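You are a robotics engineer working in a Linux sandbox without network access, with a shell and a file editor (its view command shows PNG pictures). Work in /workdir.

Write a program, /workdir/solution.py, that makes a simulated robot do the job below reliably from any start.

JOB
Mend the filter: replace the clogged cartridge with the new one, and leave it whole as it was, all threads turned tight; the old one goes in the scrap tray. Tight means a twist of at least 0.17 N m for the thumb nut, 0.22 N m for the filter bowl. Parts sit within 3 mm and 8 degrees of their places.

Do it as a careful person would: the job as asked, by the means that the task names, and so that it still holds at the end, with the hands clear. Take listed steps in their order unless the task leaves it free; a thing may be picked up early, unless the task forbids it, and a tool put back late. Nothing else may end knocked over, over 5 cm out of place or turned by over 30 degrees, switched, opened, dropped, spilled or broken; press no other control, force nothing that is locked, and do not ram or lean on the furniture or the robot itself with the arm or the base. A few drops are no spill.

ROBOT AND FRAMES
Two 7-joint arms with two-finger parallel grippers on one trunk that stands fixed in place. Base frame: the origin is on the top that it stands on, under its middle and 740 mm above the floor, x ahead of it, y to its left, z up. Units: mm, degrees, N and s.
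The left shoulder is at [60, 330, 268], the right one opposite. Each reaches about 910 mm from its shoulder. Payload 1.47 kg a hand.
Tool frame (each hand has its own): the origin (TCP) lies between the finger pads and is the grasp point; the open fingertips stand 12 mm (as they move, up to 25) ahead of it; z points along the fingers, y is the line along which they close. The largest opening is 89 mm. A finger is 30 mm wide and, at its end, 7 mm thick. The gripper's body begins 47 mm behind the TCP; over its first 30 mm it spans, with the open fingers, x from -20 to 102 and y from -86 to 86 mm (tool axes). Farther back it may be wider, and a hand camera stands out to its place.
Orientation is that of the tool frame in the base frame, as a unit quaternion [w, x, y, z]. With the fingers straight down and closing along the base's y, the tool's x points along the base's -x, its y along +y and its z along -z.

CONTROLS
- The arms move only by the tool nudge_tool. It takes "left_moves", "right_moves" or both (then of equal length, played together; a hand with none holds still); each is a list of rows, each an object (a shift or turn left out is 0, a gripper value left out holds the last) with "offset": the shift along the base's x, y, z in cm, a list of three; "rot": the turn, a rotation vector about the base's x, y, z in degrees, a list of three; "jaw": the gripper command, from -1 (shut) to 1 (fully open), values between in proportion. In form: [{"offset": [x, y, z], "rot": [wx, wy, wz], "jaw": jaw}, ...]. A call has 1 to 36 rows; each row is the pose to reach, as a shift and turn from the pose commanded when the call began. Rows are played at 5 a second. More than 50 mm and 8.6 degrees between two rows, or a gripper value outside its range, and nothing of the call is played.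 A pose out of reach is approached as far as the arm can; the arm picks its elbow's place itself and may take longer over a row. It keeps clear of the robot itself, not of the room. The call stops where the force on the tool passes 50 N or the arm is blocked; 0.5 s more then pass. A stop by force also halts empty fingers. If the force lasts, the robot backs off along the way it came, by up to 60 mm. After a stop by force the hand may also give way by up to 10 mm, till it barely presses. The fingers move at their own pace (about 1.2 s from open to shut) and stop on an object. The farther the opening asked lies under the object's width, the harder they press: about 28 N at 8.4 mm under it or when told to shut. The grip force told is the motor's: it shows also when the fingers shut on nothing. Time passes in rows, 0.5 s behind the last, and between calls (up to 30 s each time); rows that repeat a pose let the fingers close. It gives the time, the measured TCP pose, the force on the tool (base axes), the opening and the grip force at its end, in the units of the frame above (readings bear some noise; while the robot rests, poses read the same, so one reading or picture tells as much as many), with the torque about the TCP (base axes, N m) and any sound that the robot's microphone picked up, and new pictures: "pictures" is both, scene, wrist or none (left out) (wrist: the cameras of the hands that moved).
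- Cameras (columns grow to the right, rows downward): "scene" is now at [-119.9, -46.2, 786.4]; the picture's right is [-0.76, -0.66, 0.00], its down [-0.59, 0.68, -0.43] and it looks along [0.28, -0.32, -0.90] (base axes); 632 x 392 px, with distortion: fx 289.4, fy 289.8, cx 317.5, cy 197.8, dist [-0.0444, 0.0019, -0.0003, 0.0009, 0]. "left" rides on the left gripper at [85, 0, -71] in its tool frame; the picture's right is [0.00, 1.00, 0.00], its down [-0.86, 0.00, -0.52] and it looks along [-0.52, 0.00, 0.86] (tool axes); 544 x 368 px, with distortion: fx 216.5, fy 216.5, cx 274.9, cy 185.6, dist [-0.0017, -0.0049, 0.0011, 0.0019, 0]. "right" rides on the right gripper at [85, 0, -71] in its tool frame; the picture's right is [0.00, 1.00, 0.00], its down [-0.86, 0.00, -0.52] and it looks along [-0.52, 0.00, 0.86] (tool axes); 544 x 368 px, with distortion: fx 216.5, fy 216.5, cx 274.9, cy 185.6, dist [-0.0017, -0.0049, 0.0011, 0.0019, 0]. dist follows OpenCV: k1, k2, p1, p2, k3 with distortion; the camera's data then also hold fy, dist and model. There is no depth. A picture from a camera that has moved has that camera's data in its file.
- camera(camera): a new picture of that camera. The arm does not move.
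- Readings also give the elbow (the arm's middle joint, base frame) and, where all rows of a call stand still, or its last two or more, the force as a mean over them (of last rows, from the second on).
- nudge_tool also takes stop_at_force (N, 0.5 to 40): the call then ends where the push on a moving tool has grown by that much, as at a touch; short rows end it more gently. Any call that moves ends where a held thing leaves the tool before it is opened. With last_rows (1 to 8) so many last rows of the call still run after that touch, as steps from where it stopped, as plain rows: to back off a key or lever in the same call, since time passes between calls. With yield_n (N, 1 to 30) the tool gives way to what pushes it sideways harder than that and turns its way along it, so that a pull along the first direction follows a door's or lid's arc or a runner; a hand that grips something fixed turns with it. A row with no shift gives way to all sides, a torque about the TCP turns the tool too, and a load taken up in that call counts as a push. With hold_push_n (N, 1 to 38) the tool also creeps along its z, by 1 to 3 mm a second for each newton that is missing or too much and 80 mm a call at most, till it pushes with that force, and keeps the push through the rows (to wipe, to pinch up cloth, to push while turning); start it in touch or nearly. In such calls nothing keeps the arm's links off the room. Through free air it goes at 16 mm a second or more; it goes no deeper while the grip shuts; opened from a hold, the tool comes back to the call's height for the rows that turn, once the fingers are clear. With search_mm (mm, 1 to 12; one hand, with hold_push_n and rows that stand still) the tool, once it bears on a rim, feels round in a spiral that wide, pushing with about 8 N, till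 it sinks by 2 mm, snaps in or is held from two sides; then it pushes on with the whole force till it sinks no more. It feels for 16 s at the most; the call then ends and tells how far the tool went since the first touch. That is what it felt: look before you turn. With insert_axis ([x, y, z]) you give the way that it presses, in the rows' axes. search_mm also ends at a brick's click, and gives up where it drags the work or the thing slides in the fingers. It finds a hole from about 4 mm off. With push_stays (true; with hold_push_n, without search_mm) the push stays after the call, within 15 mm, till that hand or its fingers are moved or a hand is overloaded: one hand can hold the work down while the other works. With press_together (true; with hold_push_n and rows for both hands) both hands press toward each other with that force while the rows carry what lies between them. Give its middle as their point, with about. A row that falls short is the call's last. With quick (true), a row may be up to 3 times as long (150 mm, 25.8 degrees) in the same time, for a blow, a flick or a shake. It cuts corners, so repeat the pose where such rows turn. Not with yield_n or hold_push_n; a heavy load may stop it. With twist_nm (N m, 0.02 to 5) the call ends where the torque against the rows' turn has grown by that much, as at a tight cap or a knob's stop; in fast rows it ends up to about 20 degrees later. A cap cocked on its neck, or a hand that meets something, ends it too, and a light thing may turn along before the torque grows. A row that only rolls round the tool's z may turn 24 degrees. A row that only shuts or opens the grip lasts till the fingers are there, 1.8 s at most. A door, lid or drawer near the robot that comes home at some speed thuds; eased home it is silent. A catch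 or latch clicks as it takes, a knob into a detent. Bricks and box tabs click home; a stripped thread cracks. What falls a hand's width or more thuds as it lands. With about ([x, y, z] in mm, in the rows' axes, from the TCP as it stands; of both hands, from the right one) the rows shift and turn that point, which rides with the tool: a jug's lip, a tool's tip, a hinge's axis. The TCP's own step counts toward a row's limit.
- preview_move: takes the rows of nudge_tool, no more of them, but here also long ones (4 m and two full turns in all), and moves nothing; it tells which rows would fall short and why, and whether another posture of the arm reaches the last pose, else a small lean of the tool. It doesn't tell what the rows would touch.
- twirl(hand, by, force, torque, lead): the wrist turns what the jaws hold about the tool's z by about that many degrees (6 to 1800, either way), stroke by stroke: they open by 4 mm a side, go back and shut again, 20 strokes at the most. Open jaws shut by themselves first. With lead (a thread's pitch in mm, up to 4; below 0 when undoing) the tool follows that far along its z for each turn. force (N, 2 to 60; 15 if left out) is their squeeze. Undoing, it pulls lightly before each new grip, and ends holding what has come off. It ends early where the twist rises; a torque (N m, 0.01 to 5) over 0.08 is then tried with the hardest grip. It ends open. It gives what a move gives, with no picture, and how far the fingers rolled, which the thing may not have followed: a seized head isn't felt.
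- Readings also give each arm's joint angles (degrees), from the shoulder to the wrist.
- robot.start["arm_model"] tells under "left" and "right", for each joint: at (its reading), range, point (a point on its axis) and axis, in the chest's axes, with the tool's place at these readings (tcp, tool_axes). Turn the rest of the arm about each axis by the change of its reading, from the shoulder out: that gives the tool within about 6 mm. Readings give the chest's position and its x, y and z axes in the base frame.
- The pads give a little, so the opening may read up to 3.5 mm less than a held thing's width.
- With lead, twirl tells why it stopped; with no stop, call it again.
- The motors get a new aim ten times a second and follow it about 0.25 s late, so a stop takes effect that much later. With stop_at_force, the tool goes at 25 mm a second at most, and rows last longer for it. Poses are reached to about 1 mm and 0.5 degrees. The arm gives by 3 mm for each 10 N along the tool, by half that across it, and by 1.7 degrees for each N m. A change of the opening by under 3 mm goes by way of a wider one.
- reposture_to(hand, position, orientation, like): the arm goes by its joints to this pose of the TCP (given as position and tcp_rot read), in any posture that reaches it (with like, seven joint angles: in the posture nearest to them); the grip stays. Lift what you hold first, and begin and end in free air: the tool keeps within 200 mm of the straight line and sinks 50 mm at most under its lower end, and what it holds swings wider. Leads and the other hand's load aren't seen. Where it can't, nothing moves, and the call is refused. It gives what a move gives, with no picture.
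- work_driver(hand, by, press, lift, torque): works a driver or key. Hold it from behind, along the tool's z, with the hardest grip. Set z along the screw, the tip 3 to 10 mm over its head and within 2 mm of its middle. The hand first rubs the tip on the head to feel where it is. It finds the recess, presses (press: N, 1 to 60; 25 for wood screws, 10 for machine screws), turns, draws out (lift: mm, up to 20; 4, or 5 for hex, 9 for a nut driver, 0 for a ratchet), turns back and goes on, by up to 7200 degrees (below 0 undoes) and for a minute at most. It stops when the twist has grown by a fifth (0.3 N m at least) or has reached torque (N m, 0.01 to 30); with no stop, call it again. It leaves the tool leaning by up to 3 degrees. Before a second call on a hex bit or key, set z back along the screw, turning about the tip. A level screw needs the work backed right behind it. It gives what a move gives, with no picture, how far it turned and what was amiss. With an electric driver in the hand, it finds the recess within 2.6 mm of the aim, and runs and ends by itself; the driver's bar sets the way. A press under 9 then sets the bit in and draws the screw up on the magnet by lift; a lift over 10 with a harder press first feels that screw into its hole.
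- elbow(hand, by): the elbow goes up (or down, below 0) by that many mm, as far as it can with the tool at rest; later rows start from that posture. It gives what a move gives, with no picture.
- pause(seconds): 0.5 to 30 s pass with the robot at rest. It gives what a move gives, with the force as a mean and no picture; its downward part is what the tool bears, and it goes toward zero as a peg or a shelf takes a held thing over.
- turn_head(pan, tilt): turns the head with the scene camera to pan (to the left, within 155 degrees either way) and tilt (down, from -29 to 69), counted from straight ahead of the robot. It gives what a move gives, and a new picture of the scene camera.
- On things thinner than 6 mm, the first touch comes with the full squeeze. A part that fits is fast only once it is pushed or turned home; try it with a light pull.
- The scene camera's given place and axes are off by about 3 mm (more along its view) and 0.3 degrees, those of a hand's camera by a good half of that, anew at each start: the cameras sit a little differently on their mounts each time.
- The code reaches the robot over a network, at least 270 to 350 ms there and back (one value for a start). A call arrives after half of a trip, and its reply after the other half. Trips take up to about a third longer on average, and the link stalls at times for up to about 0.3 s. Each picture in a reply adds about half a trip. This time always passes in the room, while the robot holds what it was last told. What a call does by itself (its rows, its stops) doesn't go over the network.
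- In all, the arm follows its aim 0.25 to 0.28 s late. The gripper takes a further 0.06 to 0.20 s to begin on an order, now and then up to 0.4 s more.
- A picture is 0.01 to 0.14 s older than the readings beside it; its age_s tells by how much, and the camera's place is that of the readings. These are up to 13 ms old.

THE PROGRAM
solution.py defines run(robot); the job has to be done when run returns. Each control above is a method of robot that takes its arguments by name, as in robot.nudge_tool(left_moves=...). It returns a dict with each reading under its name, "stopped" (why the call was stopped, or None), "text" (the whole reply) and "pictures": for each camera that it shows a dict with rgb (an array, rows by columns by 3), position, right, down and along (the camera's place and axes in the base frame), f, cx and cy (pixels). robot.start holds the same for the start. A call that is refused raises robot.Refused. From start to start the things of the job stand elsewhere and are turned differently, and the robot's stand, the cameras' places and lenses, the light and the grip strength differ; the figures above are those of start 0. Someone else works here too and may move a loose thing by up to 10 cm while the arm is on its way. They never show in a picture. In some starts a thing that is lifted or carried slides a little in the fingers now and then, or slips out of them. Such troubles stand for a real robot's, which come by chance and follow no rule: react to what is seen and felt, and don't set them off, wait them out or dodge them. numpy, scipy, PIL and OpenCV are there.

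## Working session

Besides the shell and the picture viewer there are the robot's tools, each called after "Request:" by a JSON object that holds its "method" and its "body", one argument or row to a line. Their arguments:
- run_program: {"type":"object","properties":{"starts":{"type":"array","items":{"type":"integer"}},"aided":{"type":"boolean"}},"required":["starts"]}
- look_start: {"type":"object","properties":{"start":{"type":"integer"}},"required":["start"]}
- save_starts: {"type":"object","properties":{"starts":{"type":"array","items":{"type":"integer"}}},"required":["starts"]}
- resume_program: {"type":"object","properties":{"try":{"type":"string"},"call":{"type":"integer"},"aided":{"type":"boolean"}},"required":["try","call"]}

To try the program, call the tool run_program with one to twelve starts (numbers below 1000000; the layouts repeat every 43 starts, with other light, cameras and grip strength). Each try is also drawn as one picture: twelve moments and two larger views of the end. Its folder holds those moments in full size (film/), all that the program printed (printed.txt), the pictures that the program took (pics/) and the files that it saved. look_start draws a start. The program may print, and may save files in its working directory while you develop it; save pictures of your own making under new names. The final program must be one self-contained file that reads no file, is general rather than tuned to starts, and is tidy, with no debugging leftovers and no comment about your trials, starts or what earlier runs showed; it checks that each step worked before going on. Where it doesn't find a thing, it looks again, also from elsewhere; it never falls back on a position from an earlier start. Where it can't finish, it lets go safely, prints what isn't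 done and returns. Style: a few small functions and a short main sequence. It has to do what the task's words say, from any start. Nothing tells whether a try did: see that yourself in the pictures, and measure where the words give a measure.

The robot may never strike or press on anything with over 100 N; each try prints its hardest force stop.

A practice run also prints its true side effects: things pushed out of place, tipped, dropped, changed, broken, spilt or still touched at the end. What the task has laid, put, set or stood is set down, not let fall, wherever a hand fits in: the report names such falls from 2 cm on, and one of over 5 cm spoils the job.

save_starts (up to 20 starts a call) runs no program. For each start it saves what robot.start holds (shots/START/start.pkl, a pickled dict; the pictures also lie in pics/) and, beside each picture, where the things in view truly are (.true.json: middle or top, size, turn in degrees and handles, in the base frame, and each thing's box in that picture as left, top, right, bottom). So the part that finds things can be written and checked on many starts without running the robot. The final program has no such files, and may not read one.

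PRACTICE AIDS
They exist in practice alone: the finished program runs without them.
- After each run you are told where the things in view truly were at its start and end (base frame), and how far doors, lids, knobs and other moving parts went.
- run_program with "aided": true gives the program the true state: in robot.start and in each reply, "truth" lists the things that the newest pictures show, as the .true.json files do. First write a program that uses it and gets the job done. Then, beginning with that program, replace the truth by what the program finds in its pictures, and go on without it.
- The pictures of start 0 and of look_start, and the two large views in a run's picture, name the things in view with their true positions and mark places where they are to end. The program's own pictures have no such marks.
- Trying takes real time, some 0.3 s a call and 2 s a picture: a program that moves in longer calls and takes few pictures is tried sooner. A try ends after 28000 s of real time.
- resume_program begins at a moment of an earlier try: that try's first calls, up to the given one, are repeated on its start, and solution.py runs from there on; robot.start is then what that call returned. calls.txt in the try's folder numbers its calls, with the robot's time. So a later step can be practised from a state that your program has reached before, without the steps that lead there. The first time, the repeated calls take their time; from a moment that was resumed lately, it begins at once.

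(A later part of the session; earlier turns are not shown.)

```bash
cd /workdir; ls; ls runs | tail -20; cat dev/ctx.sh; wc -l src/*
```

```text
dev
ov.py
ov0.png
ov1.png
ov2.png
ov3.png
ov4.png
pics
runs
shots
solution.py
src
src_bak1
src_bak2
src_bak3
start0
v.png
036_start37
036_start38
036_start39
037_start34
037_start36
037_start37
037_start80
038_start37
039_start103
039_start123
039_start23
039_start25
039_start26
039_start27
039_start28
039_start29
039_start57
039_start74
039_start79
039_start91
# ctx.sh run pattern nth before
n=$(grep -n "$2" runs/$1/log.txt | sed -n "${3:-1}p" | cut -d: -f1)
sed -n "$((n-${4:-5})),$((n+${5:-0}))p" runs/$1/log.txt | sed "s/hand out of reach, approached as far as the arm can//; s/ (right hand): the force on the tool changed by as much as w//; s/ (left hand): the force on the tool changed by as much as w//; s/'stop_at_force'/saf/; s/slide<move<//; s/  */ /g; s/row [0-9]* (row/row/" | cut -c1-${6:-215}
  147 src/1_body.py
  248 src/2_arm.py
  133 src/3_see.py
   87 src/4_things.py
  586 src/5_job.py
 1201 total
```

```bash
cd /workdir; cat src/5_job.py
```

```text
# ---------------------------------------------------------------- knowing where things are
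RISE = 135  # the hand and what it holds travel this high, over everything that is loose
TABLE = lattice(np.arange(-350, 651, 10), np.arange(-750, 751, 10))
LYING = turn("z", np.arange(0, 360, 30)) @ turn("y", 90)
LOOKOUTS = [[(360, -400, 0), (360, -130, 0)], [(220, -60, 90), (200, -560, -90), (-100, -180, 180)]]  # x, y, yaw


class Scene:
    """The newest readings, both arms, and the pose of each thing that is on the table or in the filter."""

    def __init__(self, robot):
        self.readings = dict(robot.start)
        self.arms = {hand: Arm(robot, hand, self) for hand in OTHER}
        self.things, self.obstacles, self.lost = {}, {}, {}
        self.floor = 285  # nothing on the table is higher
        self.rear = WORK_X[0]
        self.free = None  # for each point of TABLE, how far the table is bare around it
        self.worker = None  # the arm that works on the filter

    axis = property(lambda self: self.place(FILTER))

    def place(self, thing):
        return self.things[thing.name][0]

    def put(self, thing, place, R=LEVEL):
        self.things[thing.name] = place, R
        self.obstacles[thing.name] = moved(thing.balls, place, R)

    def put_in_filter(self, part):
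        self.put(part, self.axis + UP * part.seat)

    def in_filter(self, part):
        return part.name in self.things and self.place(part)[2] > 40

    def forget(self, thing):
        self.things.pop(thing.name, None)
        self.obstacles.pop(thing.name, None)

    def lose(self, thing, arm):
        """Note that the thing has to be looked for, first of all near this hand."""
        self.forget(thing)
        self.lost[thing.name] = thing, arm, arm.position * [1, 1, 0]

    def keep_farther(self):
        """From now on leave more room around whatever is high enough for an arm to lean on."""
        for balls in self.obstacles.values():
            balls[balls[:, 2] > 200, 3] += 6

    def view(self, arm):
        view, own = View(arm.call("camera", camera=arm.name)["pictures"][arm.name]), arm.balls()
        return view.past(own, 3).past(np.vstack([own[:LINK_END[0]], FEET, MAST_BALLS, arm.other.balls()]), 12)

    def with_parts(self, thing):
        """The thing's name, and for the filter also the names of the parts in it."""
        return [thing.name] + [part.name for part in PARTS if thing is FILTER and self.in_filter(part)]

    def past_things(self, views, but=()):
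        """The views without what the things (but those named) cover."""
        covers = np.vstack([NO_BALLS, *(balls for name, balls in self.obstacles.items() if name not in but)])
        return [view.past(covers, 8) for view in views]


def look_around(scene, first=()):
    """Take pictures from ever more stands (arm, position, yaws); after each round give all pictures so far."""
    rounds = [[(arm, np.array([x, y, 450]) * MIRROR[hand], [yaw * MIRROR[hand][1]])
               for hand, arm in scene.arms.items() for x, y, yaw in stands] for stands in LOOKOUTS]
    views = []
    for stands in [first] + rounds:
        for arm, p, yaws in stands:
            plan = arm.plan([(p, downward(yaw)) for yaw in yaws], opening=OPEN)
            if plan.clear > 10:
                arm.grip(OPEN)
                arm.hover(plan)
                views.append(scene.view(arm))
        if views:
            yield views


def table_points(scene):
    """The points of TABLE on which something may stand."""
    bare = TABLE[scene.free > 30]
    if not len(bare):
        raise Trouble("the table is not in sight")
    within = ((TABLE >= bare.min(axis=0) - 40) & (TABLE <= bare.max(axis=0) + 40)).all(axis=1)
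    return TABLE[within & (gaps(np.c_[TABLE, 0 * scene.free][:, None], FEET) > 10)]


def map_table(scene, views):
    """Note where the table is bare, and where the leaflet stands."""
    green = np.max([view.sample("green", TABLE)[0] for view in views], axis=0).reshape(101, 151) > 0.7
    green = cv2.morphologyEx(np.uint8(green), cv2.MORPH_OPEN, np.ones((3, 3)))
    scene.free = 10 * cv2.distanceTransform(np.pad(green, 1), cv2.DIST_L2, 5)[1:-1, 1:-1].ravel()
    points = table_points(scene)
    score, place, R = fit(views, CARD.looks, points[(points % 30 == 0).all(axis=1)],
                          turn("z", np.r_[45:136:15, 225:316:15]), 30, 15)
    score, place, R = LOG.seen(CARD, score, place, R)
    if score > CARD.likeness:
        scene.put(CARD, place, R)


def fit_lying(views, part, middles, rotations, step):
    """Like `fit`, for a part that lies with its middle over one of these places."""
    return fit(views, part.body, middles * [1, 1, 0] + UP * part.width / 2, rotations, step, 30, UP * part.height / 2)


def find(scene, views, thing, may_lie=False):
    """Note where on the table the pictures show the thing; tell whether they do."""
    points, views = table_points(scene), scene.past_things(views, scene.with_parts(thing))
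    fits = [fit(views, thing.looks, points + shift, [LEVEL], 5) for shift in lattice((0, 5), (0, 5))]
    if may_lie:
        off_plate = (abs(points - scene.axis) > BASE_PLATE).any(axis=1)
        fits.append(fit_lying(views, thing, points[off_plate], LYING, 10))
    score, place, R = LOG.seen(thing, *max(fits, key=lambda found: found[0]), [f[0] for f in fits[3:]])
    if score > thing.likeness:
        scene.put(thing, place, R)
    return score > thing.likeness


def search(scene, thing, arm, near):
    """Look for a lost thing, first from three sides close by."""
    first = [(arm, near + UP * 260, range(yaw, yaw + 120, 30)) for yaw in (0, 120, 240)]
    if not any(find(scene, views, thing, isinstance(thing, Part)) for views in look_around(scene, first)):
        raise Trouble(f"the {thing.name} is nowhere to be seen")
    del scene.lost[thing.name]
    if scene.place(thing)[0] < scene.rear + 100:  # where the table is bare there is no wall
        scene.rear = min(scene.rear, TABLE[scene.free > 30, 0].min())


def flat_or_on_edge(views, part, place, R):
    """Fit a low part anew both ways, since from afar they look much alike."""
    near = (place + R[:, 2] * part.height / 2) * [1, 1, 0] + 3 * lattice(range(-5, 6), range(-5, 6))
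    flat = fit(views, part.body, near, [LEVEL], 3)
    rotations = LYING[:6] if R[2, 2] > 0.5 else turn("z", np.arange(-60, 91, 30)) @ R
    on_edge = fit_lying(views, part, near, rotations, 3)
    return on_edge if on_edge[0] > flat[0] + 0.07 * (R[2, 2] > 0.5) else flat


def look_at(scene, arm, thing):
    """Note where the thing is now; tell how far that is from where it was believed to be."""
    before, was = scene.things[thing.name]
    views = scene.past_things([scene.view(arm)], scene.with_parts(thing))
    around = 5 * lattice(range(-24, 25), range(-24, 25))
    if was[2, 2] > 0.5:
        score, place, R = fit(views, thing.looks, before + around, [was], 5)
    else:
        score, place, R = fit_lying(views, thing, before + was[:, 2] * thing.height / 2 + around, [was], 5)
    if thing in (NUT, PLATE):
        score, place, R = flat_or_on_edge(views, thing, place, R)
    score, place, R = LOG.seen(thing, score, place, R)
    if score < thing.likeness:
        scene.lose(thing, arm)
        raise Trouble(f"the {thing.name} is not where it was")
    scene.put(thing, place, R)
    return np.linalg.norm(place - before) + 20 * np.linalg.norm(R[:, 2] - was[:, 2])


# ---------------------------------------------------------------- picking and setting down
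def grasps(part, place, R=LEVEL, tilts=(0,)):
    """Tool poses that hold the part near its top, with the fingers closing on a level line."""
    tools = [(R @ downward(yaw) @ turn("y", tilt), 4 * (abs(tilt) > 60)) for yaw in range(0, 360, 20) for tilt in tilts]
    tips = place + R[:, 2] * (part.height - part.reach)
    return [(tips - (tip_length(part.width) - deeper) * tool[:, 2], tool) for tool, deeper in tools
            if abs(tool[2, 1]) < 0.1 and tool[2, 2] < 0]


def grasp_plan(scene, arm, part, forearm):
    """The plainest way to take the part that has room: by this arm from straight above, else by either arm aslant."""
    place, R = scene.things[part.name]
    ends, plans = [(place, R)], []
    if R[2, 2] > 0.5:
        for sweep in (45, 0):
            plan = arm.plan(grasps(part, place), RISE, sweep, part.width + 20, [part.name], forearm)
            if plan.clear > 6:
                return plan
        choices = [[tilt for tilt in (-40, -20, 0, 20, 40) if abs(tilt) <= part.lean]]
    else:
        choices = [[tilt for tilt in (-45, 45, 58, 70, 85) if tilt <= max(part.lean, 58)], [70, 85]]
        if part is not BOWL:  # the others are alike at both ends
            ends.append((place + R[:, 2] * part.height, R @ turn("y", 180)))
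    for tilts in choices:
        poses = [pose for end in ends for pose in grasps(part, *end, tilts)]
        plans += [each.plan(poses, RISE, 0, part.width + 20, [part.name]) for each in scene.arms.values()]
        if best_of(plans).clear > 6:
            break
    return best_of(plans)


def shut_on(scene, arm, part):
    arm.grip(0)
    if not arm.grips(part):
        scene.lose(part, arm)
        raise Trouble(f"the fingers missed the {part.name}")


def take_hold(scene, arm, part):
    """Note that the hand holds the part."""
    place, R = scene.things[part.name]
    arm.held, arm.load = part, moved(moved(part.balls, place - arm.position, R), STILL, arm.rotation.T)
    across, _, along = R[:, 2] @ arm.rotation
    arm.tilt = np.degrees(np.arctan(-across / along))
    scene.forget(part)


def let_go(arm):
    arm.grip(arm.held.width + 16)
    arm.held, arm.load = None, NO_BALLS


def pick(scene, part, plan):
    """Lift the part if it is where it is believed to be; tell whether it was. Two crossed grips centre it."""
    arm, (believed, believed_R) = plan.arm, scene.things[part.name]
    arm.grip(part.width + 20)
    arm.hover(plan)
    if look_at(scene, arm, part) > 12:
        return False
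    place, R = scene.things[part.name]
    p, R = place + R @ believed_R.T @ (plan.p - believed), R @ believed_R.T @ plan.R
    arm.move(p + UP * RISE, R)
    arm.move(p + UP * 8, R, step=5, stop_at_force=4)
    if arm.slide(p, R, step=2, stop_at_force=4):
        p = arm.position + UP * 2
        arm.move(p)
    if plan.sweep:
        arm.roll(-45)
        shut_on(scene, arm, part)
        arm.roll(90, opening=part.width + 14)
        arm.move(p, downward(arm.yaw))
    shut_on(scene, arm, part)
    take_hold(scene, arm, part)
    arm.move(p + UP * RISE, step=10)
    LOG.peek(arm)
    return True


def free_spot(scene, arm, taker, forearm):
    """A plan to stand the held part on the table, away from its edges and from all else, where `taker` can get it."""
    part, spots, free = arm.held, TABLE[scene.free >= 40], scene.free[scene.free >= 40]
    tall = np.vstack([MAST_BALLS, *scene.obstacles.values(), *(each.balls(PARK)[:6] for each in scene.arms.values())])
    tall = tall[tall[:, 2] < 400]
    room = (np.linalg.norm(spots[:, None, :2] - tall[:, :2], axis=2) - tall[:, 3]).min(axis=1)
    merit = np.minimum(free, 80) + 2 * np.minimum(room, 110) - 0.1 * np.linalg.norm(spots - scene.axis, axis=1)
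    for user in {arm, taker}:
        merit -= 2 * (abs(user.span(spots) - EASY_SPAN) - 170).clip(0)
    merit[(room < part.width / 2 + 20) | (spots[:, 0] < WORK_X[0] + 60) | (spots[:, 0] > WORK_X[1] - 60)] = -np.inf
    best, lean = (-np.inf, None, None), max(part.lean, abs(arm.tilt) - 45)  # a low part falls flat from 45 degrees
    for _ in range(12):
        if best[0] > 20 or merit.max() == -np.inf:
            break
        spot = spots[merit.argmax()]
        plan = arm.plan(grasps(part, spot, tilts=[np.clip(arm.tilt, -lean, lean)]), RISE, 0, part.width + 16)
        retake = taker.plan(grasps(part, spot), RISE, 45, part.width + 20, forearm=forearm)
        best = max(best, (min(plan.worth + abs(arm.tilt) / 3, retake.worth), plan, spot), key=lambda entry: entry[0])
        merit[np.linalg.norm(spots - spot, axis=1) < 45] = -np.inf
    if best[1] is None:
        raise Trouble(f"there is no free spot for the {part.name}")
    LOG.say('spot', part.name, best[2], round(best[0]), round(best[1].clear), _)
    return best[1:]


def stand(scene, arm, p, R, place):
    """Bring the held part down from above till it stands, let go, rise and look at it."""
    part = arm.held
    arm.move(p + UP * RISE, R, step=10)
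    touched = arm.slide(p + UP * 16, step=4, stop_at_force=3) or arm.slide(p - UP * 12, step=0.9, stop_at_force=3)
    arm.check_hold()
    if not touched or arm.position[2] > p[2] + max(part.reach, 15) + 3:
        raise Trouble(f"the {part.name} did not come to stand")
    LOG.peek(arm)
    let_go(arm)
    scene.put(part, place)
    arm.move(p + UP * RISE)
    look_at(scene, arm, part)


def set_aside(scene, arm, taker, forearm=0):
    """Stand the held part on a spot of the table that a fresh picture shows to be bare."""
    for _ in range(4):
        plan, spot = free_spot(scene, arm, taker, forearm)
        around = np.linalg.norm(TABLE - spot, axis=1) < 50
        before, scene.free[around] = scene.free[around], 0
        arm.hover(plan)
        view, = scene.past_things([scene.view(arm)], [part.name for part in PARTS])
        green, seen = view.sample("green", spot[None], rings([8, 20, 32], [0]))
        LOG.say('bare', round(green.sum(), 1), seen.sum())
        if green.sum() >= 0.7 * seen.sum():
            break
    stand(scene, arm, plan.p, plan.R, spot)
    scene.free[around] = before


def fetch(scene, arm, part, forearm=0):
    """Get the part into this hand, upright and held from straight above; if need be by way of a better spot."""
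    for attempt in range(6):
        if scene.in_filter(part):
            holder = scene.worker
            take_off(scene, part)
        else:
            plan = grasp_plan(scene, arm, part, forearm)
            LOG.say('fetch', part.name, plan.arm.name, round(plan.clear, 1), plan.sweep, plan.q)
            holder = plan.arm
            if not pick(scene, part, plan):
                continue
        if holder is arm and abs(arm.tilt) < 5 and (abs(arm.joints[4] - forearm) < 100 or attempt > 1):
            return
        set_aside(scene, holder, arm, forearm)
    raise Trouble(f"the {part.name} could not be picked up")


# ---------------------------------------------------------------- work on the filter
def over_filter(scene, part):
    """Bring the working hand over the filter, where it has the most room to turn the part."""
    arm, poses = scene.worker, grasps(part, scene.axis + UP * part.seat)
    plans = [arm.plan(poses, part.over - part.seat - part.hold, sweep, part.width + 14, scene.with_parts(FILTER))
             for sweep in ((75, 60, 45, 30) if part.pitch else (0,))]
    LOG.say('over', part.name, arm.name, [round(float(p.clear), 1) for p in plans])
    plan = max(plans, key=lambda plan: min(plan.clear, 2) + 0.1 * plan.sweep)
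    arm.hover(plan)
    return plan


def to_axis(scene, plan, z, side=0, **options):
    """Move the hand onto the filter's axis, rolled by `side` from the middle of its sweep, or as far as it goes."""
    arm, yaw = plan.arm, yaw_of(plan.R) + side
    if abs(wrapped(yaw - arm.yaw)) > 3:
        arm.roll(wrapped(yaw - arm.yaw))
    short = wrapped(yaw - arm.yaw)
    if abs(short) > 3:
        arm.roll(-10 * np.sign(short))
    arm.move(scene.axis + UP * z, downward(arm.yaw), **options)


def held_fast(arm):
    """Pull lightly: does a thread hold the part?"""
    return bool(arm.slide(arm.position + UP * 9, step=2, stop_at_force=8))


def unscrew(scene, part, plan):
    """Undo the part in strokes till it comes up with the hand."""
    arm, stroke, turns = plan.arm, 2 * plan.sweep, 0
    for _ in range(int((part.turns + 3) * 360 / stroke)):
        to_axis(scene, plan, part.seat + part.hold + part.pitch * min(turns, part.turns), -plan.sweep)
        shut_on(scene, arm, part)
        before = arm.yaw
        by = wrapped(yaw_of(plan.R) + plan.sweep - before)
        stopped = arm.roll(by, part.pitch * by / 360 + 0.5)
        if stopped:
            raise Trouble(f"the {part.name} does not turn ({stopped})")
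        turns += wrapped(arm.yaw - before) / 360
        if not held_fast(arm):
            return
        arm.roll(wrapped(before - arm.yaw), opening=part.width + 14)
    raise Trouble(f"the {part.name} does not come off")


def take_off(scene, part):
    """Take the part off the filter and lift it clear of the rod."""
    arm = scene.worker
    arm.grip(part.width + 14)
    plan = over_filter(scene, part)
    to_axis(scene, plan, part.over)
    to_axis(scene, plan, part.seat + part.hold, step=5, stop_at_force=5)
    if part.pitch:
        unscrew(scene, part, plan)
    else:
        shut_on(scene, arm, part)
    scene.put(part, arm.position - UP * part.hold)
    take_hold(scene, arm, part)
    arm.move(scene.axis + UP * part.over, step=5, stop_at_force=15)
    LOG.peek(arm)


def lower_onto(scene, part, plan):
    """Lower the held part onto its seat, or onto the start of its thread, feeling for the way where it bears early."""
    arm, z = plan.arm, part.seat + part.pitch * part.turns + part.hold
    to_axis(scene, plan, part.over, plan.sweep, step=10)
    LOG.peek(arm)
    for _ in range(4):
        aim = arm.position * [1, 1, 0] + UP * z
        if arm.position[2] < z + 35 or not arm.slide(aim + UP * 18, step=4, stop_at_force=3):
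            arm.slide(aim - UP * 8, step=1, stop_at_force=3)
        arm.check_hold()
        LOG.peek(arm)
        before = arm.position[2]
        if before > z + 1.5:
            arm.nudge([(STILL, STILL, None)] * 4, hold_push_n=8, search_mm=6)
            arm.check_hold()
            LOG.peek(arm)
        if arm.position[2] < z + 1.5 or before - 1 < arm.position[2] < z + 5:
            return
    raise Trouble(f"the {part.name} does not go onto the filter")


def start_thread(scene, part, plan):
    """Turn the held part about the filter's axis under a light push; its thread must then hold it."""
    arm = plan.arm
    arm.roll(-2 * plan.sweep, rate=8, hold_push_n=4, twist_nm=0.15,
             about=((scene.axis - arm.position) * [1, 1, 0]).tolist())
    LOG.peek(arm)
    if not held_fast(arm):
        raise Trouble(f"the thread of the {part.name} did not take")


def tighten(scene, part, plan):
    """Screw the part down in strokes. Where the twist rises, turn it tight, then test that it bears that twist."""
    arm, stroke, turns = plan.arm, 2 * plan.sweep, part.turns

    def set_fingers(side):
        arm.grip(part.width + 14)
        to_axis(scene, plan, part.seat + part.hold + part.pitch * max(turns, 0), side)

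    def bears(twist):
        set_fingers(25)
        reply = arm.call("twirl", hand=arm.name, by=40, force=30, torque=twist, lead=part.pitch)
        LOG.peek(arm)
        return "torque" in (reply["stopped"] or "")

    for _ in range(int((part.turns + 3) * 360 / stroke)):
        turns -= stroke / 360
        set_fingers(plan.sweep)
        shut_on(scene, arm, part)
        if "torque" in (arm.roll(-stroke, -part.pitch * stroke / 360, 18, twist_nm=0.09) or ""):
            bears(part.twists[0])
            if any(map(bears, part.twists)):
                return arm.grip(part.width + 14)
    raise Trouble(f"the {part.name} does not get tight")


def check_seat(scene, part, plan):
    """Feel with the fingertips, on both sides of the rod, whether the part's top is where it belongs."""
    arm, opening = plan.arm, 12
    z = part.seat + part.height + tip_length(opening)
    to_axis(scene, plan, ROD + 53, step=5, stop_at_force=8)
    arm.grip(opening)
    arm.slide(scene.axis + UP * (z - 8), step=1.5, stop_at_force=3)
    off = arm.position[2] - z
    LOG.say('top', part.name, round(off, 1))
    to_axis(scene, plan, ROD + 53)
    if abs(off) > 2.5:
        raise Trouble(f"the {part.name} sits {off:.0f} mm off its seat")


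# ---------------------------------------------------------------- the steps of the job
def survey(scene, _):
    """Find the filter, the tray and the new cartridge, and choose the arm that reaches the filter with more ease."""
    for views in look_around(scene):
        map_table(scene, views)
        if all([find(scene, views, thing) for thing in (FILTER, TRAY, NEW)]):
            break
    else:
        raise Trouble("the filter, the tray and the new cartridge are not all in sight")
    for part in (OLD, PLATE, NUT, BOWL):
        scene.put_in_filter(part)
    scene.floor = RISE
    scene.worker = min(scene.arms.values(), key=lambda arm: abs(arm.span(scene.axis) - EASY_SPAN))


def feel_axis(scene, part):
    """Fingers that shut on the bowl draw the hand onto the filter's axis, along the line on which they close."""
    arm = scene.worker
    arm.grip(part.width + 24)
    plan = over_filter(scene, part)
    to_axis(scene, plan, 225, step=5, stop_at_force=5)
    look_at(scene, arm, FILTER)
    to_axis(scene, plan, 210)
    to_axis(scene, plan, part.seat + part.hold, step=5, stop_at_force=5)
    for side in (1, -1, 1, -1):
        to_axis(scene, plan, part.seat + part.hold, side * min(plan.sweep, 45))
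        arm.grip(0)
        if not arm.grips(part):
            raise Trouble(f"the fingers do not find the {part.name}")
        across = arm.rotation[:, 1] * [1, 1, 0]
        scene.put(FILTER, scene.axis + across * ((arm.position - scene.axis) @ across))
        LOG.say('axis', scene.axis)
        arm.grip(part.width + 14)
    to_axis(scene, plan, part.over)


def remove(scene, part):
    """Take the part off the filter and stand it on the table."""
    if scene.in_filter(part):
        take_off(scene, part)
        set_aside(scene, scene.worker, scene.worker)


def tray_plan(scene, arm, part):
    """A plan to stand the part in the tray, as near its middle as the hand has room."""
    plans = [arm.plan(grasps(part, scene.place(TRAY) + shift), RISE, 0, part.width + 16, [TRAY.name, part.name])
             for shift in lattice((-18, 0, 18), (-32, 0, 32), [4])[::2]]
    return max(plans, key=lambda plan: plan.worth + 10 * (plan is plans[2]))


def scrap(scene, part):
    """Stand the part in the tray."""
    plan = max((tray_plan(scene, arm, part) for arm in scene.arms.values()),
               key=lambda plan: plan.worth + 15 * (plan.arm is scene.worker))
    if plan.q is None:
        raise Trouble("the tray is out of reach")
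    arm = plan.arm
    fetch(scene, arm, part, plan.q[4])
    for _ in range(3):
        plan, believed = tray_plan(scene, arm, part), scene.place(TRAY)
        arm.hover(plan)
        if look_at(scene, arm, TRAY) < 15:
            p = plan.p + scene.place(TRAY) - believed
            stand(scene, arm, p, plan.R, p - UP * part.hold)
            if (abs(scene.place(part) - scene.place(TRAY)) > TRAY_INSIDE).any():
                raise Trouble(f"the {part.name} is not in the tray")
            return
    raise Trouble("the tray is not where it was")


def put_on(scene, part):
    """Put the part in its place in the filter, and turn it tight if it has a thread."""
    fetch(scene, scene.worker, part)
    plan = over_filter(scene, part)
    lower_onto(scene, part, plan)
    if part.pitch:
        start_thread(scene, part, plan)
    let_go(scene.worker)
    scene.put_in_filter(part)
    if part.pitch:
        tighten(scene, part, plan)
    check_seat(scene, part, plan)
    LOG.peek(scene.worker)


def retreat(scene, arm):
    """Get the hand up into free air, empty. A part that has slipped out over the rod is felt for there first."""
    part, top = arm.held, arm.position * [1, 1, 0] + UP * (arm.held.over if arm.held else ROD + 48)
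    on_axis = part and np.linalg.norm((top - scene.axis)[:2]) < 20
    if part and arm.grips(part):
        stuck = arm.position[2] < top[2] and arm.slide(top, step=5, stop_at_force=12)
        if arm.grips(part) and not (stuck and on_axis):
            return set_aside(scene, arm, scene.worker)
    if part:
        let_go(arm)
        if on_axis:
            scene.put_in_filter(part)
        else:
            scene.lose(part, arm)
    elif arm.read("grip_force") > 5:
        arm.grip(arm.opening + 14)
    if arm.position[2] < top[2]:
        arm.slide(top, step=5, stop_at_force=12)


def insist(scene, step, part):
    """Do a step; after a trouble free the hands, look for what is lost and try again. Tell whether it was done."""
    for attempt in range(6):
        try:
            if attempt:
                for arm in scene.arms.values():
                    retreat(scene, arm)
                for lost in list(scene.lost.values()):
                    search(scene, *lost)
            step(scene, part)
            return True
        except Trouble as trouble:
            LOG.note_trouble(f"Trouble: {trouble}.")
            LOG.say('TROUBLE', trouble)
    return False


def withdraw(scene, _):
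    """Leave both hands empty and well clear of the table."""
    for arm in scene.arms.values():
        retreat(scene, arm)
    for arm in sorted(scene.arms.values(), key=lambda arm: arm.position[2]):
        arm.park()


STEPS = [(survey, FILTER), (feel_axis, BOWL), (remove, BOWL), (remove, NUT), (remove, PLATE), (scrap, OLD),
         (put_on, NEW), (put_on, PLATE), (put_on, NUT), (put_on, BOWL)]


def run(robot):
    scene, undone = Scene(robot), []
    for step, thing in STEPS:
        blocked = any(name != OLD.name or scene.in_filter(OLD) for _, name in undone)
        if blocked or not insist(scene, step, thing):
            undone.append((step.__name__.replace("_", " "), thing.name))
            scene.lost.clear()
    insist(scene, withdraw, None)
    print("Not done: " + "; ".join(map(": ".join, undone)) if undone else "The filter is mended.")
```

```bash
cd /workdir; ls runs/039_start79 runs/039_start79/pics | head -40; grep -n "TROUBLE\|SEEN\|seen" runs/039_start79/log.txt | cut -c1-200 | tail -50; sh dev/ctx.sh 039_start79 TROUBLE 1 14 3
```

```text
runs/039_start79:
calls.txt
film
film.png
log.txt
p007l.pkl
p011l.pkl
p020r.pkl
p023r.pkl
p029r.pkl
p096r.pkl
p110r.pkl
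p114r.pkl
p117r.pkl
p201r.pkl
p218r.pkl
p222r.pkl
p226r.pkl
p235r.pkl
p257r.pkl
p261r.pkl
p265r.pkl
p280r.pkl
p286r.pkl
p290r.pkl
p293r.pkl
p302l.pkl
p312l.pkl
p322l.pkl
p326l.pkl
p330l.pkl
p336l.pkl
p342l.pkl
p351l.pkl
p357l.pkl
p361l.pkl
p364l.pkl
p373r.pkl
p376r.pkl
p384l.pkl
24:seen leaflet 0.92 [329.1 -33.3   0. ]   err [19.1 -6.3] tilt 0 
25:seen filter 0.54 [107.5 166.2   0. ]  [54.] err [ 7.5 -3.8] tilt 0 
26:seen scrap tray 0.64 [111.2 498.1   0. ]  [64.] err [11.2 -1.9] tilt None BAD
27:seen new cartridge 0.88 [101.9 -65.   35. ]  [88.] err [ 3.9 -4. ] tilt 0 
35:seen filter 0.47 [104.4 168.8   0. ]   err [ 4.4 -1.2] tilt 0 
133:seen filter bowl 0.43 [231.2 291.2  59. ]   err [2.2 0.2] tilt 0 
248:seen thumb nut 0.79 [-40.6 201.2   6.5]   err [-0.6  1.2] tilt 0 
293:seen seal plate 0.69 [ 428.8 -349.4    5.5]   err [-0.2  1.6] tilt 0 
327:seen clogged cartridge 0.72 [498.8 150.   35. ]   err [-0.2  1. ] tilt 0 
338:seen clogged cartridge 0.73 [499.4 150.6  35. ]   err [0.4 1.6] tilt 0 
360:seen scrap tray 0.79 [ 99.4 500.    0. ]   err [-0.6  0. ] tilt 0 
370:seen clogged cartridge 0.76 [100.6 500.6  39. ]   err [ 0.6 -0.4] tilt 0 
378:seen new cartridge 1.10 [100.  -62.5  35. ]   err [ 2.  -1.5] tilt 0 
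391:TROUBLE the new cartridge is not in the left hand
403:seen new cartridge 0.40 [ 461.2 -439.4   20. ] lying [16. 40.] err [5100.2 3787.6] tilt 90 BAD
423:seen new cartridge 0.40 [220.6  93.8  35. ]  [29. 40.] err [4859.6 4320.8] tilt 90 BAD
469:seen new cartridge 0.51 [219.4 151.9  35. ]  [51. 48.] err [4858.4 4378.9] tilt 90 BAD
477:seen new cartridge 0.50 [188.8 115.   35. ]   err [4827.8 4342. ] tilt 90 BAD
485:seen new cartridge 0.38 [178.8 134.4  35. ]   err [4817.8 4361.4] tilt 90 BAD
486:TROUBLE the new cartridge is not where it was
499:seen new cartridge 0.52 [320.  158.8  20. ] lying [33. 52.] err [4959.  4385.8] tilt 90 BAD
502:TROUBLE the right hand has no room for the next step
505:TROUBLE the right hand has no room for the next step
508:TROUBLE the right hand has no room for the next step
511:TROUBLE the right hand has no room for the next step
336 camera left view<look_at<pick<fetch scrap(100,500,4 y-90 t0)
seen new cartridge 1.10 [100. -62.5 35. ] err [ 2. -1.5] tilt 0 
337 t795 l pick<fetch [106.1 -68.6 189.6] yaw-40 tilt20 F [-0.4 -0.3 0.4] Tz -0.02 w 59.9 0.0 q [200.0, -140.0]
338 t801 l pick<fetch [106.7 -68.4 62.5] yaw-40 tilt20 F [ 1.1 -0.3 -1. ] Tz 0.01 w 59.9 0.1 q {saf: 4} [200.0, -170.0]
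339 t803 l slide<pick<fetch<put_on [105.9 -66. 52.9] yaw-40 tilt20 F [ 0.2 -0.3 0. ] Tz 0.02 w 59.9 0.0 q {saf: 4} [200.0, -170.0]
340 t805 l grip<shut_on<pick<fetch [105.9 -66.2 53.1] yaw-40 tilt20 F [-0.1 0. 0.3] Tz -0.01 w 39.9 27.9 q [200.0, -170.0]
341 t809 l pick<fetch [105.5 -67.8 189.6] yaw-40 tilt20 F [ 0.5 -0.1 -0.7] Tz 0.0 w 39.9 27.9 q [200.0, -140.0]
342 camera left peek<pick<fetch<put_on new c(99,-62,171 y-38 t0)
 in hand new cartridge [-1.9 -0.3 -0.4] tilt 0
spot new cartridge [500. 150. 0.] 41 27 1
343 t815 l slide<follow<travel<hover [ 194.6 -131.5 254.2] yaw-19 tilt22 F [-0.4 -0.2 -0.7] Tz 0.03 w 39.9 27.4 q [210.0, -140.0]
344 t819 l slide<follow<travel<hover [ 305.1 -157.4 330.1] yaw0 tilt32 F [ 0.2 -0.9 -1.1] Tz 0.0 w 39.6 28.2 q [220.0, -130.0]
345 t824 l slide<follow<travel<hover [ 431.5 -142.7 424.9] yaw16 tilt45 F [-0.2 0.4 -0.6] Tz 0.01 w 39.6 27.7 q [220.0, -130.0]
346 t827 l slide<follow<travel<hover [476. -51. 340.2] yaw32 tilt36 F [ 0.3 1.5 -1. ] Tz -0.01 w 0.0 17.2 q [66, 6, -38, 101, 41, 67, 52] STOP 15 (left hand): the held thing left the tool; the commanded {'heard': 't
TROUBLE the new cartridge is not in the left hand
347 t830 l grip<let_go<retreat<insist [476.8 -50.5 341. ] yaw32 tilt36 F [ 0.1 -0. 0.1] Tz -0.01 w 55.4 0.1 q [220.0, -120.0]
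348 t832 l grip<look_around<<genexpr><search [476.8 -50.5 341. ] yaw32 tilt36 F [ 0. -0.1 0.1] Tz -0.02 w 88.5 0.1 q [220.0, -120.0]
349 t833 l repose<follow<travel<hover [476.7 -51. 330.1] yaw0 tilt0 F [-0.1 0. 0.2] Tz -0.02 w 88.1 0.2 q [51, 18, -11, 77, 4, 85, 40] qerr1 
```

```bash
cd /workdir; cat src/1_body.py src/2_arm.py
```

```text
"""Mend the filter: take off bowl, nut and plate, swap the cartridge, and put all back tight.

The hand cameras find the things by colour and outline; touch finds the filter's axis, the seats and the twist.
The job itself is the list STEPS at the end.
"""
import copy
import itertools
from collections import namedtuple
from dataclasses import dataclass

import cv2
import numpy as np
from scipy.spatial.transform import Rotation

# ---------------------------------------------------------------- the robot's body
# The right arm is described; the left one is its mirror image. Units: mm and degrees.
MIRROR = {"left": np.array([1.0, -1, 1]), "right": np.ones(3)}
OTHER = {"left": "right", "right": "left"}
SHOULDER = np.array([60.0, -330, 268])
LINKS = [((0, 0, 0), 0), ((0, 0, 0), -90), ((0, -293, 0), 90), ((52.5, 0, 0), 90),
         ((77.5, -342.5, 0), 90), ((0, 0, 0), 90), ((76, 97, 0), -90)]  # offset, twist
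TOOL = 150.0
JOINT_MIN = np.array([-170, -111, -170, 5, -170, -90, -170])
JOINT_MAX = np.array([170, 113, 170, 176, 170, 173, 170])
# Capsules (end, end, radius) in the frame of each link.
SHAPES = [
    [((0, 0, -260), (0, 0, 0), 49), ((0, 0, 0), (0, 65, 0), 52)],
    [((0, 0, 65), (0, -115, 65), 50), ((0, -125, 0), (0, -220, 0), 47)],
    [((0, 0, -80), (52, 0, 0), 47), ((52, 0, 0), (52, -65, 0), 48)],
    [((0, 0, 65), (70, -100, 50), 46), ((77, -110, 0), (77, -210, 0), 46)],
    [((0, 0, -140), (0, 65, -70), 35), ((0, 65, -70), (0, 60, 0), 39)],
    [((0, 0, 0), (76, 0, 0), 47), ((76, 0, 0), (76, 90, 0), 44)],
    [((0, 0, 10), (0, 0, 45), 44), ((0, -25, 68), (0, 25, 68), 38), ((60, 0, 58), (86, 0, 76), 22),
     ((-35, 0, 50), (-38, 0, 62), 27)]]
MAST = [((0, 0, 0), (0, 0, 30), 50), ((45, 0, 80), (-75, 0, 85), 32),
        ((0, 0, 90), (-140, 0, 620), 24), ((-140, 0, 620), (-140, 0, 740), 24),
        ((-135, -40, 790), (-135, 40, 790), 55)]


def balls_of(capsules):
    """Rows (x, y, z, radius) of balls that fill the capsules."""
    return np.array([[*c, r] for a, b, r in capsules
                     for c in np.linspace(a, b, 2 + int(np.linalg.norm(np.subtract(a, b)) / r / 1.2))])


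LINK_BALLS = [balls_of(shape) for shape in SHAPES]
LINK_END = np.cumsum([len(b) for b in LINK_BALLS])
MAST_BALLS = balls_of(MAST)
FEET = np.array([[60, -330, 0, 60], [60, 330, 0, 60], [0, 0, 0, 50]])


def turn(axis, degrees):
    """Rotation matrices about the x, y or z axis."""
    vector = np.multiply.outer(np.radians(degrees), np.eye(3)["xyz".index(axis)])
    return Rotation.from_rotvec(vector).as_matrix()


def downward(yaw):
    """The tool straight down, its camera on the side that `yaw` points to."""
    return turn("z", yaw) @ turn("x", 180)


def yaw_of(R):
    return np.degrees(np.arctan2(R[1, 0], R[0, 0]))


def wrapped(degrees):
    return (degrees + 180) % 360 - 180


def mirrored(hand, p, R):
    m = MIRROR[hand]
    return p * m, R * m[:, None] * m


def link_frames(Q):
    Q = np.atleast_2d(Q) * [1, 1, 1, -1, 1, 1, 1] + [0, 0, 0, 180, 0, 0, 0]
    p, R = np.tile(SHOULDER, (len(Q), 1)), np.tile(np.eye(3), (len(Q), 1, 1))
    for (offset, twist), q in zip(LINKS, Q.T):
        p, R = p + R @ offset, R @ turn("x", twist) @ turn("z", q)
        yield p, R


def tool_poses(hand, Q):
    *_, (p, R) = link_frames(Q)
    return mirrored(hand, p + TOOL * R[:, :, 2], R)


def tip_length(opening):
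    """How far the fingertips stand ahead of the TCP."""
    return np.sqrt(55 ** 2 - (opening / 2 - 9) ** 2) - 30


def finger_balls(opening):
    """The fingers as balls in the tool frame."""
    y, z = opening / 2, tip_length(opening)
    return np.array([[x, side * (y + out), z - back, r] for side in (-1, 1)
                     for x, out, back, r in ((-8, 4, 8, 9), (8, 4, 8, 9), (0, 8, 30, 16), (0, 20, 58, 22),
                                             (0, 32 - y / 4, 80, 22))])


def arm_balls(hand, Q, on_tool):
    """The arm and the balls that ride on its tool: an array of postures by balls by (x, y, z, radius)."""
    parts = LINK_BALLS[:6] + [np.vstack([LINK_BALLS[6], on_tool + [0, 0, TOOL, 0]])]
    centres = np.concatenate([p[:, None] + b[:, :3] @ R.transpose(0, 2, 1)
                              for (p, R), b in zip(link_frames(Q), parts)], axis=1)
    radii = np.broadcast_to(np.vstack(parts)[:, 3:], centres.shape[:2] + (1,))
    return np.concatenate([centres * MIRROR[hand], radii], axis=2)


def postures(hand, p, R, rolls):
    """Joint angles that reach the pose: 4 branches by angles of the last joint by 7, NaN where none does."""
    p, R = mirrored(hand, np.asarray(p, float), R)
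    R6 = R @ turn("z", -rolls) @ turn("x", 90)
    wrist = p - TOOL * R[:, 2] - R6 @ LINKS[6][0] - SHOULDER
    span = np.linalg.norm(wrist, axis=1)
    upper, fore = np.hypot(293, 52.5), np.hypot(342.5, 77.5)
    with np.errstate(invalid="ignore", divide="ignore"):
        bend = np.arccos((span ** 2 - upper ** 2 - fore ** 2) / (2 * upper * fore))
        bend += np.arctan2(52.5, 293) + np.arctan2(77.5, 342.5)
        lean = np.arctan2(52.5 - 77.5 * np.cos(bend) + 342.5 * np.sin(bend),
                          293 + 77.5 * np.sin(bend) + 342.5 * np.cos(bend))
        u = wrist / span[:, None]
        along = np.sum(u * R6[:, :, 2], axis=1)
        e1 = (R6[:, :, 2] - along[:, None] * u) / np.sqrt(1 - along ** 2)[:, None]
        swivel = np.arccos(-along / np.sqrt(1 - along ** 2) / np.tan(bend - lean))
    fits = np.isfinite(swivel)
    bend, lean, swivel = (np.degrees(np.nan_to_num(a)) for a in (bend, lean, swivel))
    found = []
    for side in (1, -1):
        R3 = np.stack([e1, np.cross(u, e1), u], axis=2) @ turn("z", side * swivel) @ turn("y", -lean)
        V = (R3 @ turn("x", 90) @ turn("z", 180 - bend) @ turn("x", 90)).transpose(0, 2, 1) @ R6
        for s in (1, -1):
            q = np.degrees([np.arctan2(s * R3[:, 1, 2], s * R3[:, 0, 2]), s * np.arccos(R3[:, 2, 2].clip(-1, 1)),
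                            np.arctan2(s * R3[:, 2, 1], -s * R3[:, 2, 0]), np.radians(bend),
                            np.arctan2(V[:, 0, 2], -V[:, 1, 2]), np.arctan2(V[:, 2, 0], V[:, 2, 1]),
                            np.radians(rolls)]).T
            q[~fits | (q < JOINT_MIN).any(axis=1) | (q > JOINT_MAX).any(axis=1)] = np.nan
            found.append(q)
    return np.array(found)


def gaps(balls, others):
    """For each posture, the least gap between its balls and the other balls."""
    a, b = balls[..., :3], others[..., :3]
    square = (a * a).sum(-1)[..., :, None] + (b * b).sum(-1)[..., None, :] - 2 * a @ np.swapaxes(b, -1, -2)
    return (np.sqrt(square.clip(0)) - balls[..., 3:] - others[..., None, :, 3]).min(axis=(-1, -2))


# ---------------------------------------------------------------- moving
UP = np.array([0.0, 0, 1])
STILL = np.zeros(3)
OPEN = 89.0
PARK = np.array([120.0, -40, 0, 35, 0, -50, 0])  # stretched upward, leaning away from the work
WORK_X = (-200, 600)  # the arms stay between these, clear of a wall behind or ahead
EASY_SPAN = 480  # how far from its shoulder a hand moves most freely
OWN_MARGIN = 25  # the robot refuses to come nearer than about this to itself
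STRIDE = np.array([40, 30, 60, 40, 60, 60, 120])  # the longest step of each joint in one call
NO_BALLS = np.zeros((0, 4))

# A way for an arm to come down from posture q to the pose (p, R), and to roll there by `sweep` either way.
Plan = namedtuple("Plan", "worth clear arm q p R sweep")


class Trouble(Exception):
    """A step did not work."""


def best_of(plans):
    return max(plans, key=lambda plan: plan.worth)


def moved(balls, p, R):
    return np.c_[balls[:, :3] @ R.T + p, balls[:, 3]]


class Arm:
    """One arm. `scene` holds the newest readings and the obstacles, and is shared by both arms."""

    def __init__(self, robot, name, scene):
        self.robot, self.name, self.scene = robot, name, scene
        self.held, self.load = None, NO_BALLS  # the part in the hand, and its balls in the tool frame
        self.tilt = 0  # the angle from that part's axis to the tool's
        self.random = np.random.default_rng(0)

    def call(self, control, **arguments):
        try:
            reply = getattr(self.robot, control)(**arguments)
        except self.robot.Refused as refusal:
            raise Trouble(f"{control} was refused: {refusal}") from refusal
        self.scene.readings.update(reply)
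        return reply

    def read(self, what):
        return np.array(self.scene.readings[f"{self.name}_{what}"], float)

    position = property(lambda self: self.read("position"))
    joints = property(lambda self: self.read("joint angles"))
    opening = property(lambda self: float(self.read("gripper_width")))
    rotation = property(lambda self: Rotation.from_quat(np.roll(self.read("tcp_rot"), -1)).as_matrix())
    yaw = property(lambda self: yaw_of(self.rotation))
    other = property(lambda self: self.scene.arms[OTHER[self.name]])

    def span(self, places):
        return np.linalg.norm((places - SHOULDER * MIRROR[self.name])[..., :2], axis=-1)

    def balls(self, q=None):
        on_tool = np.vstack([finger_balls(self.opening), self.load])
        return arm_balls(self.name, self.joints if q is None else q, on_tool)[0]

    def distance_to(self, q):
        """How far the arm, from the elbow on, is from where it would be in this posture."""
        return np.linalg.norm((self.balls(q) - self.balls())[LINK_END[1]:], axis=1).max()

    def nudge(self, steps, **options):
        """Play steps of (shift, rotation vector, opening or None); tell why they were stopped, if so."""
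        rows = [{"offset": [float(v) / 10 for v in shift], "rot": [float(v) for v in rot],
                 **({} if opening is None else {"jaw": float(np.clip(2 * opening / OPEN - 1, -1, 1))})}
                for shift, rot, opening in steps]
        reply = self.call("nudge_tool", **{self.name + "_moves": rows}, **options)
        leant = next((note for note in reply if "leant on" in note), None)
        if leant:
            self.scene.keep_farther()
        return reply["stopped"] or leant

    def grip(self, opening):
        self.nudge([(STILL, STILL, opening)] * 2)

    def roll(self, by, lead=0, rate=20, opening=None, **options):
        """Set the opening if one is given, then turn about the vertical while rising by `lead`."""
        first = [] if opening is None else [(STILL, STILL, opening)]
        shares = np.linspace(0, 1, 2 + int(abs(by) / rate))[1:]
        return self.nudge(first + [(UP * lead * f, UP * by * f, None) for f in shares], **options)

    def slide(self, p, R=None, step=20, **options):
        """Go straight to the pose; tell why the move was stopped, if so."""
        shift = p - self.position
        rot = STILL if R is None else Rotation.from_matrix(R @ self.rotation.T).as_rotvec(degrees=True)
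        n = min(34, 1 + int(max(np.linalg.norm(shift) / step, np.linalg.norm(rot) / 8)))
        return self.nudge([(shift * f, rot * f, None) for f in np.minimum(np.arange(1, n + 2) / n, 1)], **options)

    def move(self, p, R=None, **options):
        """Go straight to the pose and make sure of getting there."""
        for _ in range(3):
            stopped = self.slide(p, R, **options)
            miss = np.linalg.norm(p - self.position)
            if stopped or miss < 1.8:
                break
        askew = 0 if R is None else np.degrees(Rotation.from_matrix(R @ self.rotation.T).magnitude())
        if stopped or miss > 3 or askew > 3:
            raise Trouble(f"the {self.name} hand stopped {miss:.0f} mm short ({stopped or 'out of reach'})")

    def clearance(self, Q, other, opening=None, but=(), floor=0):
        """For each posture, the least gap to the robot itself, the things (but those named) and the room."""
        fingers = finger_balls(self.opening if opening is None else opening)
        balls = arm_balls(self.name, Q, np.vstack([fingers, self.load]))
        hand = balls[:, :LINK_END[6] + len(fingers)]
        rest = np.vstack([MAST_BALLS, other])
        own = np.minimum(gaps(balls[:, LINK_END[3]:], balls[:, :LINK_END[1]]), gaps(hand[:, 5:], rest))
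        moving = balls[:, LINK_END[0]:]
        x, z, r = moving[..., 0], moving[..., 2], moving[..., 3]
        index = np.arange(LINK_END[0], balls.shape[1])
        low = z - r - floor * (index >= LINK_END[3]) + 40 * (index >= LINK_END[6])
        room = np.min([low, x - r - self.scene.rear + 20, WORK_X[1] - x - r + 20], axis=(0, 2))
        things = np.vstack([[0, 0, -999, 0], *(b for name, b in self.scene.obstacles.items() if name not in but)])
        return np.min([own - OWN_MARGIN, room, gaps(moving, things), gaps(balls[:, LINK_END[6]:], rest)], axis=0)

    def plan(self, poses, rise=0, sweep=0, opening=None, but=(), forearm=None):
        """The best way to come down by `rise` to one of the poses, with the other arm parked.

        The forearm is not turned over from the given angle, nor while a part is held, if that can be helped."""
        if forearm is None:
            forearm = self.joints[4] if self.held else 0
        best, other = Plan(-np.inf, -np.inf, self, None, None, None, sweep), self.other.balls(PARK)
        rolls = np.arange(sweep - 160.0, 161 - sweep, 10)
        sweeps = np.outer(np.linspace(-sweep, sweep, 1 + int(np.ceil(sweep / 13))), np.eye(7)[6])
        for p, R in poses:
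            Q = np.array([postures(self.name, p + UP * h, R, rolls).reshape(-1, 7)
                          for h in np.linspace(rise, 0, 1 + int(np.ceil(rise / 55)))])
            Q = Q[:, abs(Q - Q[0]).max(axis=(0, 2)) < 60]
            if not Q.size:
                continue
            rolled = (Q + sweeps[:, None, None]).reshape(-1, 7)
            clear = self.clearance(rolled, other, opening, but).reshape(-1, Q.shape[1]).min(axis=0)
            to_limit = np.minimum(Q - JOINT_MIN, JOINT_MAX - Q).min(axis=(0, 2))
            turned = abs(Q[-1][:, 4] - forearm)
            worth = (np.minimum(clear, 25) + 2 * np.minimum(clear, 5) + 0.1 * np.minimum(clear, 60)
                     + 0.7 * np.minimum(to_limit, 15) - 0.05 * (abs(Q[-1][:, 2]) + turned) - 0.3 * (turned - 70).clip(0)
                     - 0.015 * abs(Q[0] - self.joints).sum(axis=1) - 20 * np.hypot(*R[:2, 2]))
            i = np.argmax(worth)
            if worth[i] > best.worth:
                best = Plan(worth[i], clear[i], self, Q[0, i], p, R, sweep)
        return best

    def raised(self, q, height):
        """The posture like q with the tool at least that high."""
        (p,), (R,) = tool_poses(self.name, q)
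        Q = np.vstack([postures(self.name, [p[0], p[1], max(p[2], height)], R, q[6:])[:, 0], q + 999])
        nearest = Q[np.nanargmin(abs(Q - q).sum(axis=1))]
        return nearest if abs(nearest - q).max() < 90 else q

    def routes(self, goal):
        """Give lists of postures that lead to the goal in straight, clear lines: first the low and plain ones."""
        start, floor, other = self.joints, self.scene.floor, self.other.balls()
        at_ends = self.clearance([start, goal], other, floor=floor)

        def free(a, b):
            Q = np.linspace(a, b, 2 + int(abs(a - b).max() / 2.5))
            near_ends = [gap - 3 + 0.3 * abs(Q - end).max(axis=1) for gap, end in zip(at_ends, (start, goal))]
            return (self.clearance(Q, other, floor=floor) > np.minimum(margin, np.minimum(*near_ends))).all()

        def shortened(path):
            last = next(i for i in range(len(path) - 1, 0, -1) if i == 1 or free(path[0], path[i]))
            return [path[last]] + (shortened(path[last:]) if last < len(path) - 1 else [])

        for margin in (14, 7) if self.held else (35, 20, 10):
            for height in (0, 200, 260, 330, 420):
                path = [start, self.raised(start, height), self.raised(goal, height), goal]
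                if all(map(free, path, path[1:])):
                    yield shortened(path)
            for path in self.detours(start, goal, free):
                yield shortened(path)

    def detours(self, start, goal, free):
        """Grow trees of free steps at random from both postures; give each path by which they meet."""
        trees = [[[start]], [[goal]]]
        for i in range(1200):
            grown, met = trees[i % 2], trees[1 - i % 2]
            aim = start + (goal - start) * self.random.random() + self.random.normal(0, 15 + i / 12, 7)
            branch = min(grown, key=lambda b: np.linalg.norm(b[-1] - aim))
            q = branch[-1] + (aim - branch[-1]) * min(1, 30 / abs(aim - branch[-1]).max())
            q = np.clip(q, JOINT_MIN, JOINT_MAX)
            if free(branch[-1], q):
                grown.append(branch + [q])
                nearest = min(met, key=lambda b: np.linalg.norm(b[-1] - q))
                if free(q, nearest[-1]):
                    path = branch + [q] + nearest[::-1]
                    yield path[::-1] if i % 2 else path

    def repose(self, q, halvings=2):
        """Go to a near posture. A step that the robot refuses is made in halves, and at last in a straight line."""
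        (p,), (R,) = tool_poses(self.name, q)
        try:
            stopped = self.call("reposture_to", hand=self.name, position=p.tolist(), like=q.tolist(),
                                orientation=np.roll(Rotation.from_matrix(R).as_quat(), 1).tolist())["stopped"]
        except Trouble:
            if halvings:
                self.repose((self.joints + q) / 2, halvings - 1)
                return self.repose(q, halvings - 1)
            stopped = self.slide(p, R)
        self.check_hold()
        if stopped:
            raise Trouble(f"the {self.name} arm was stopped on its way ({stopped})")

    def follow(self, q):
        """Go to a posture in a straight line of joint angles, slowly with a part; tell whether the arm kept to it."""
        stride = STRIDE / 2 if self.held else STRIDE
        for stage in np.linspace(self.joints, q, 2 + int((abs(q - self.joints) / stride).max()))[1:]:
            if self.held and abs(stage[5]) > 25:
                (p,), (R,) = tool_poses(self.name, stage)
                self.slide(p, R, step=10)
                self.check_hold()
            if self.distance_to(stage) > 20:
                self.repose(stage)
            if self.distance_to(stage) > 110:
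                return False
        return True

    def travel(self, goal):
        """Go to a posture through free air."""
        for _ in range(5):
            path = next(self.routes(goal), None)
            if not path:
                break
            if all(map(self.follow, path)):
                return
        raise Trouble(f"the {self.name} arm finds no clear way")

    def park(self):
        if abs(self.joints - PARK).max() > 15:
            self.travel(PARK)

    def hover(self, plan):
        """Go to where the plan begins."""
        if plan.clear < -8:
            raise Trouble(f"the {self.name} hand has no room for the next step")
        self.other.park()
        self.travel(plan.q)

    def grips(self, part):
        return abs(self.opening - part.width) < 4

    def check_hold(self):
        if self.held and not self.grips(self.held):
            raise Trouble(f"the {self.held.name} is not in the {self.name} hand")
```

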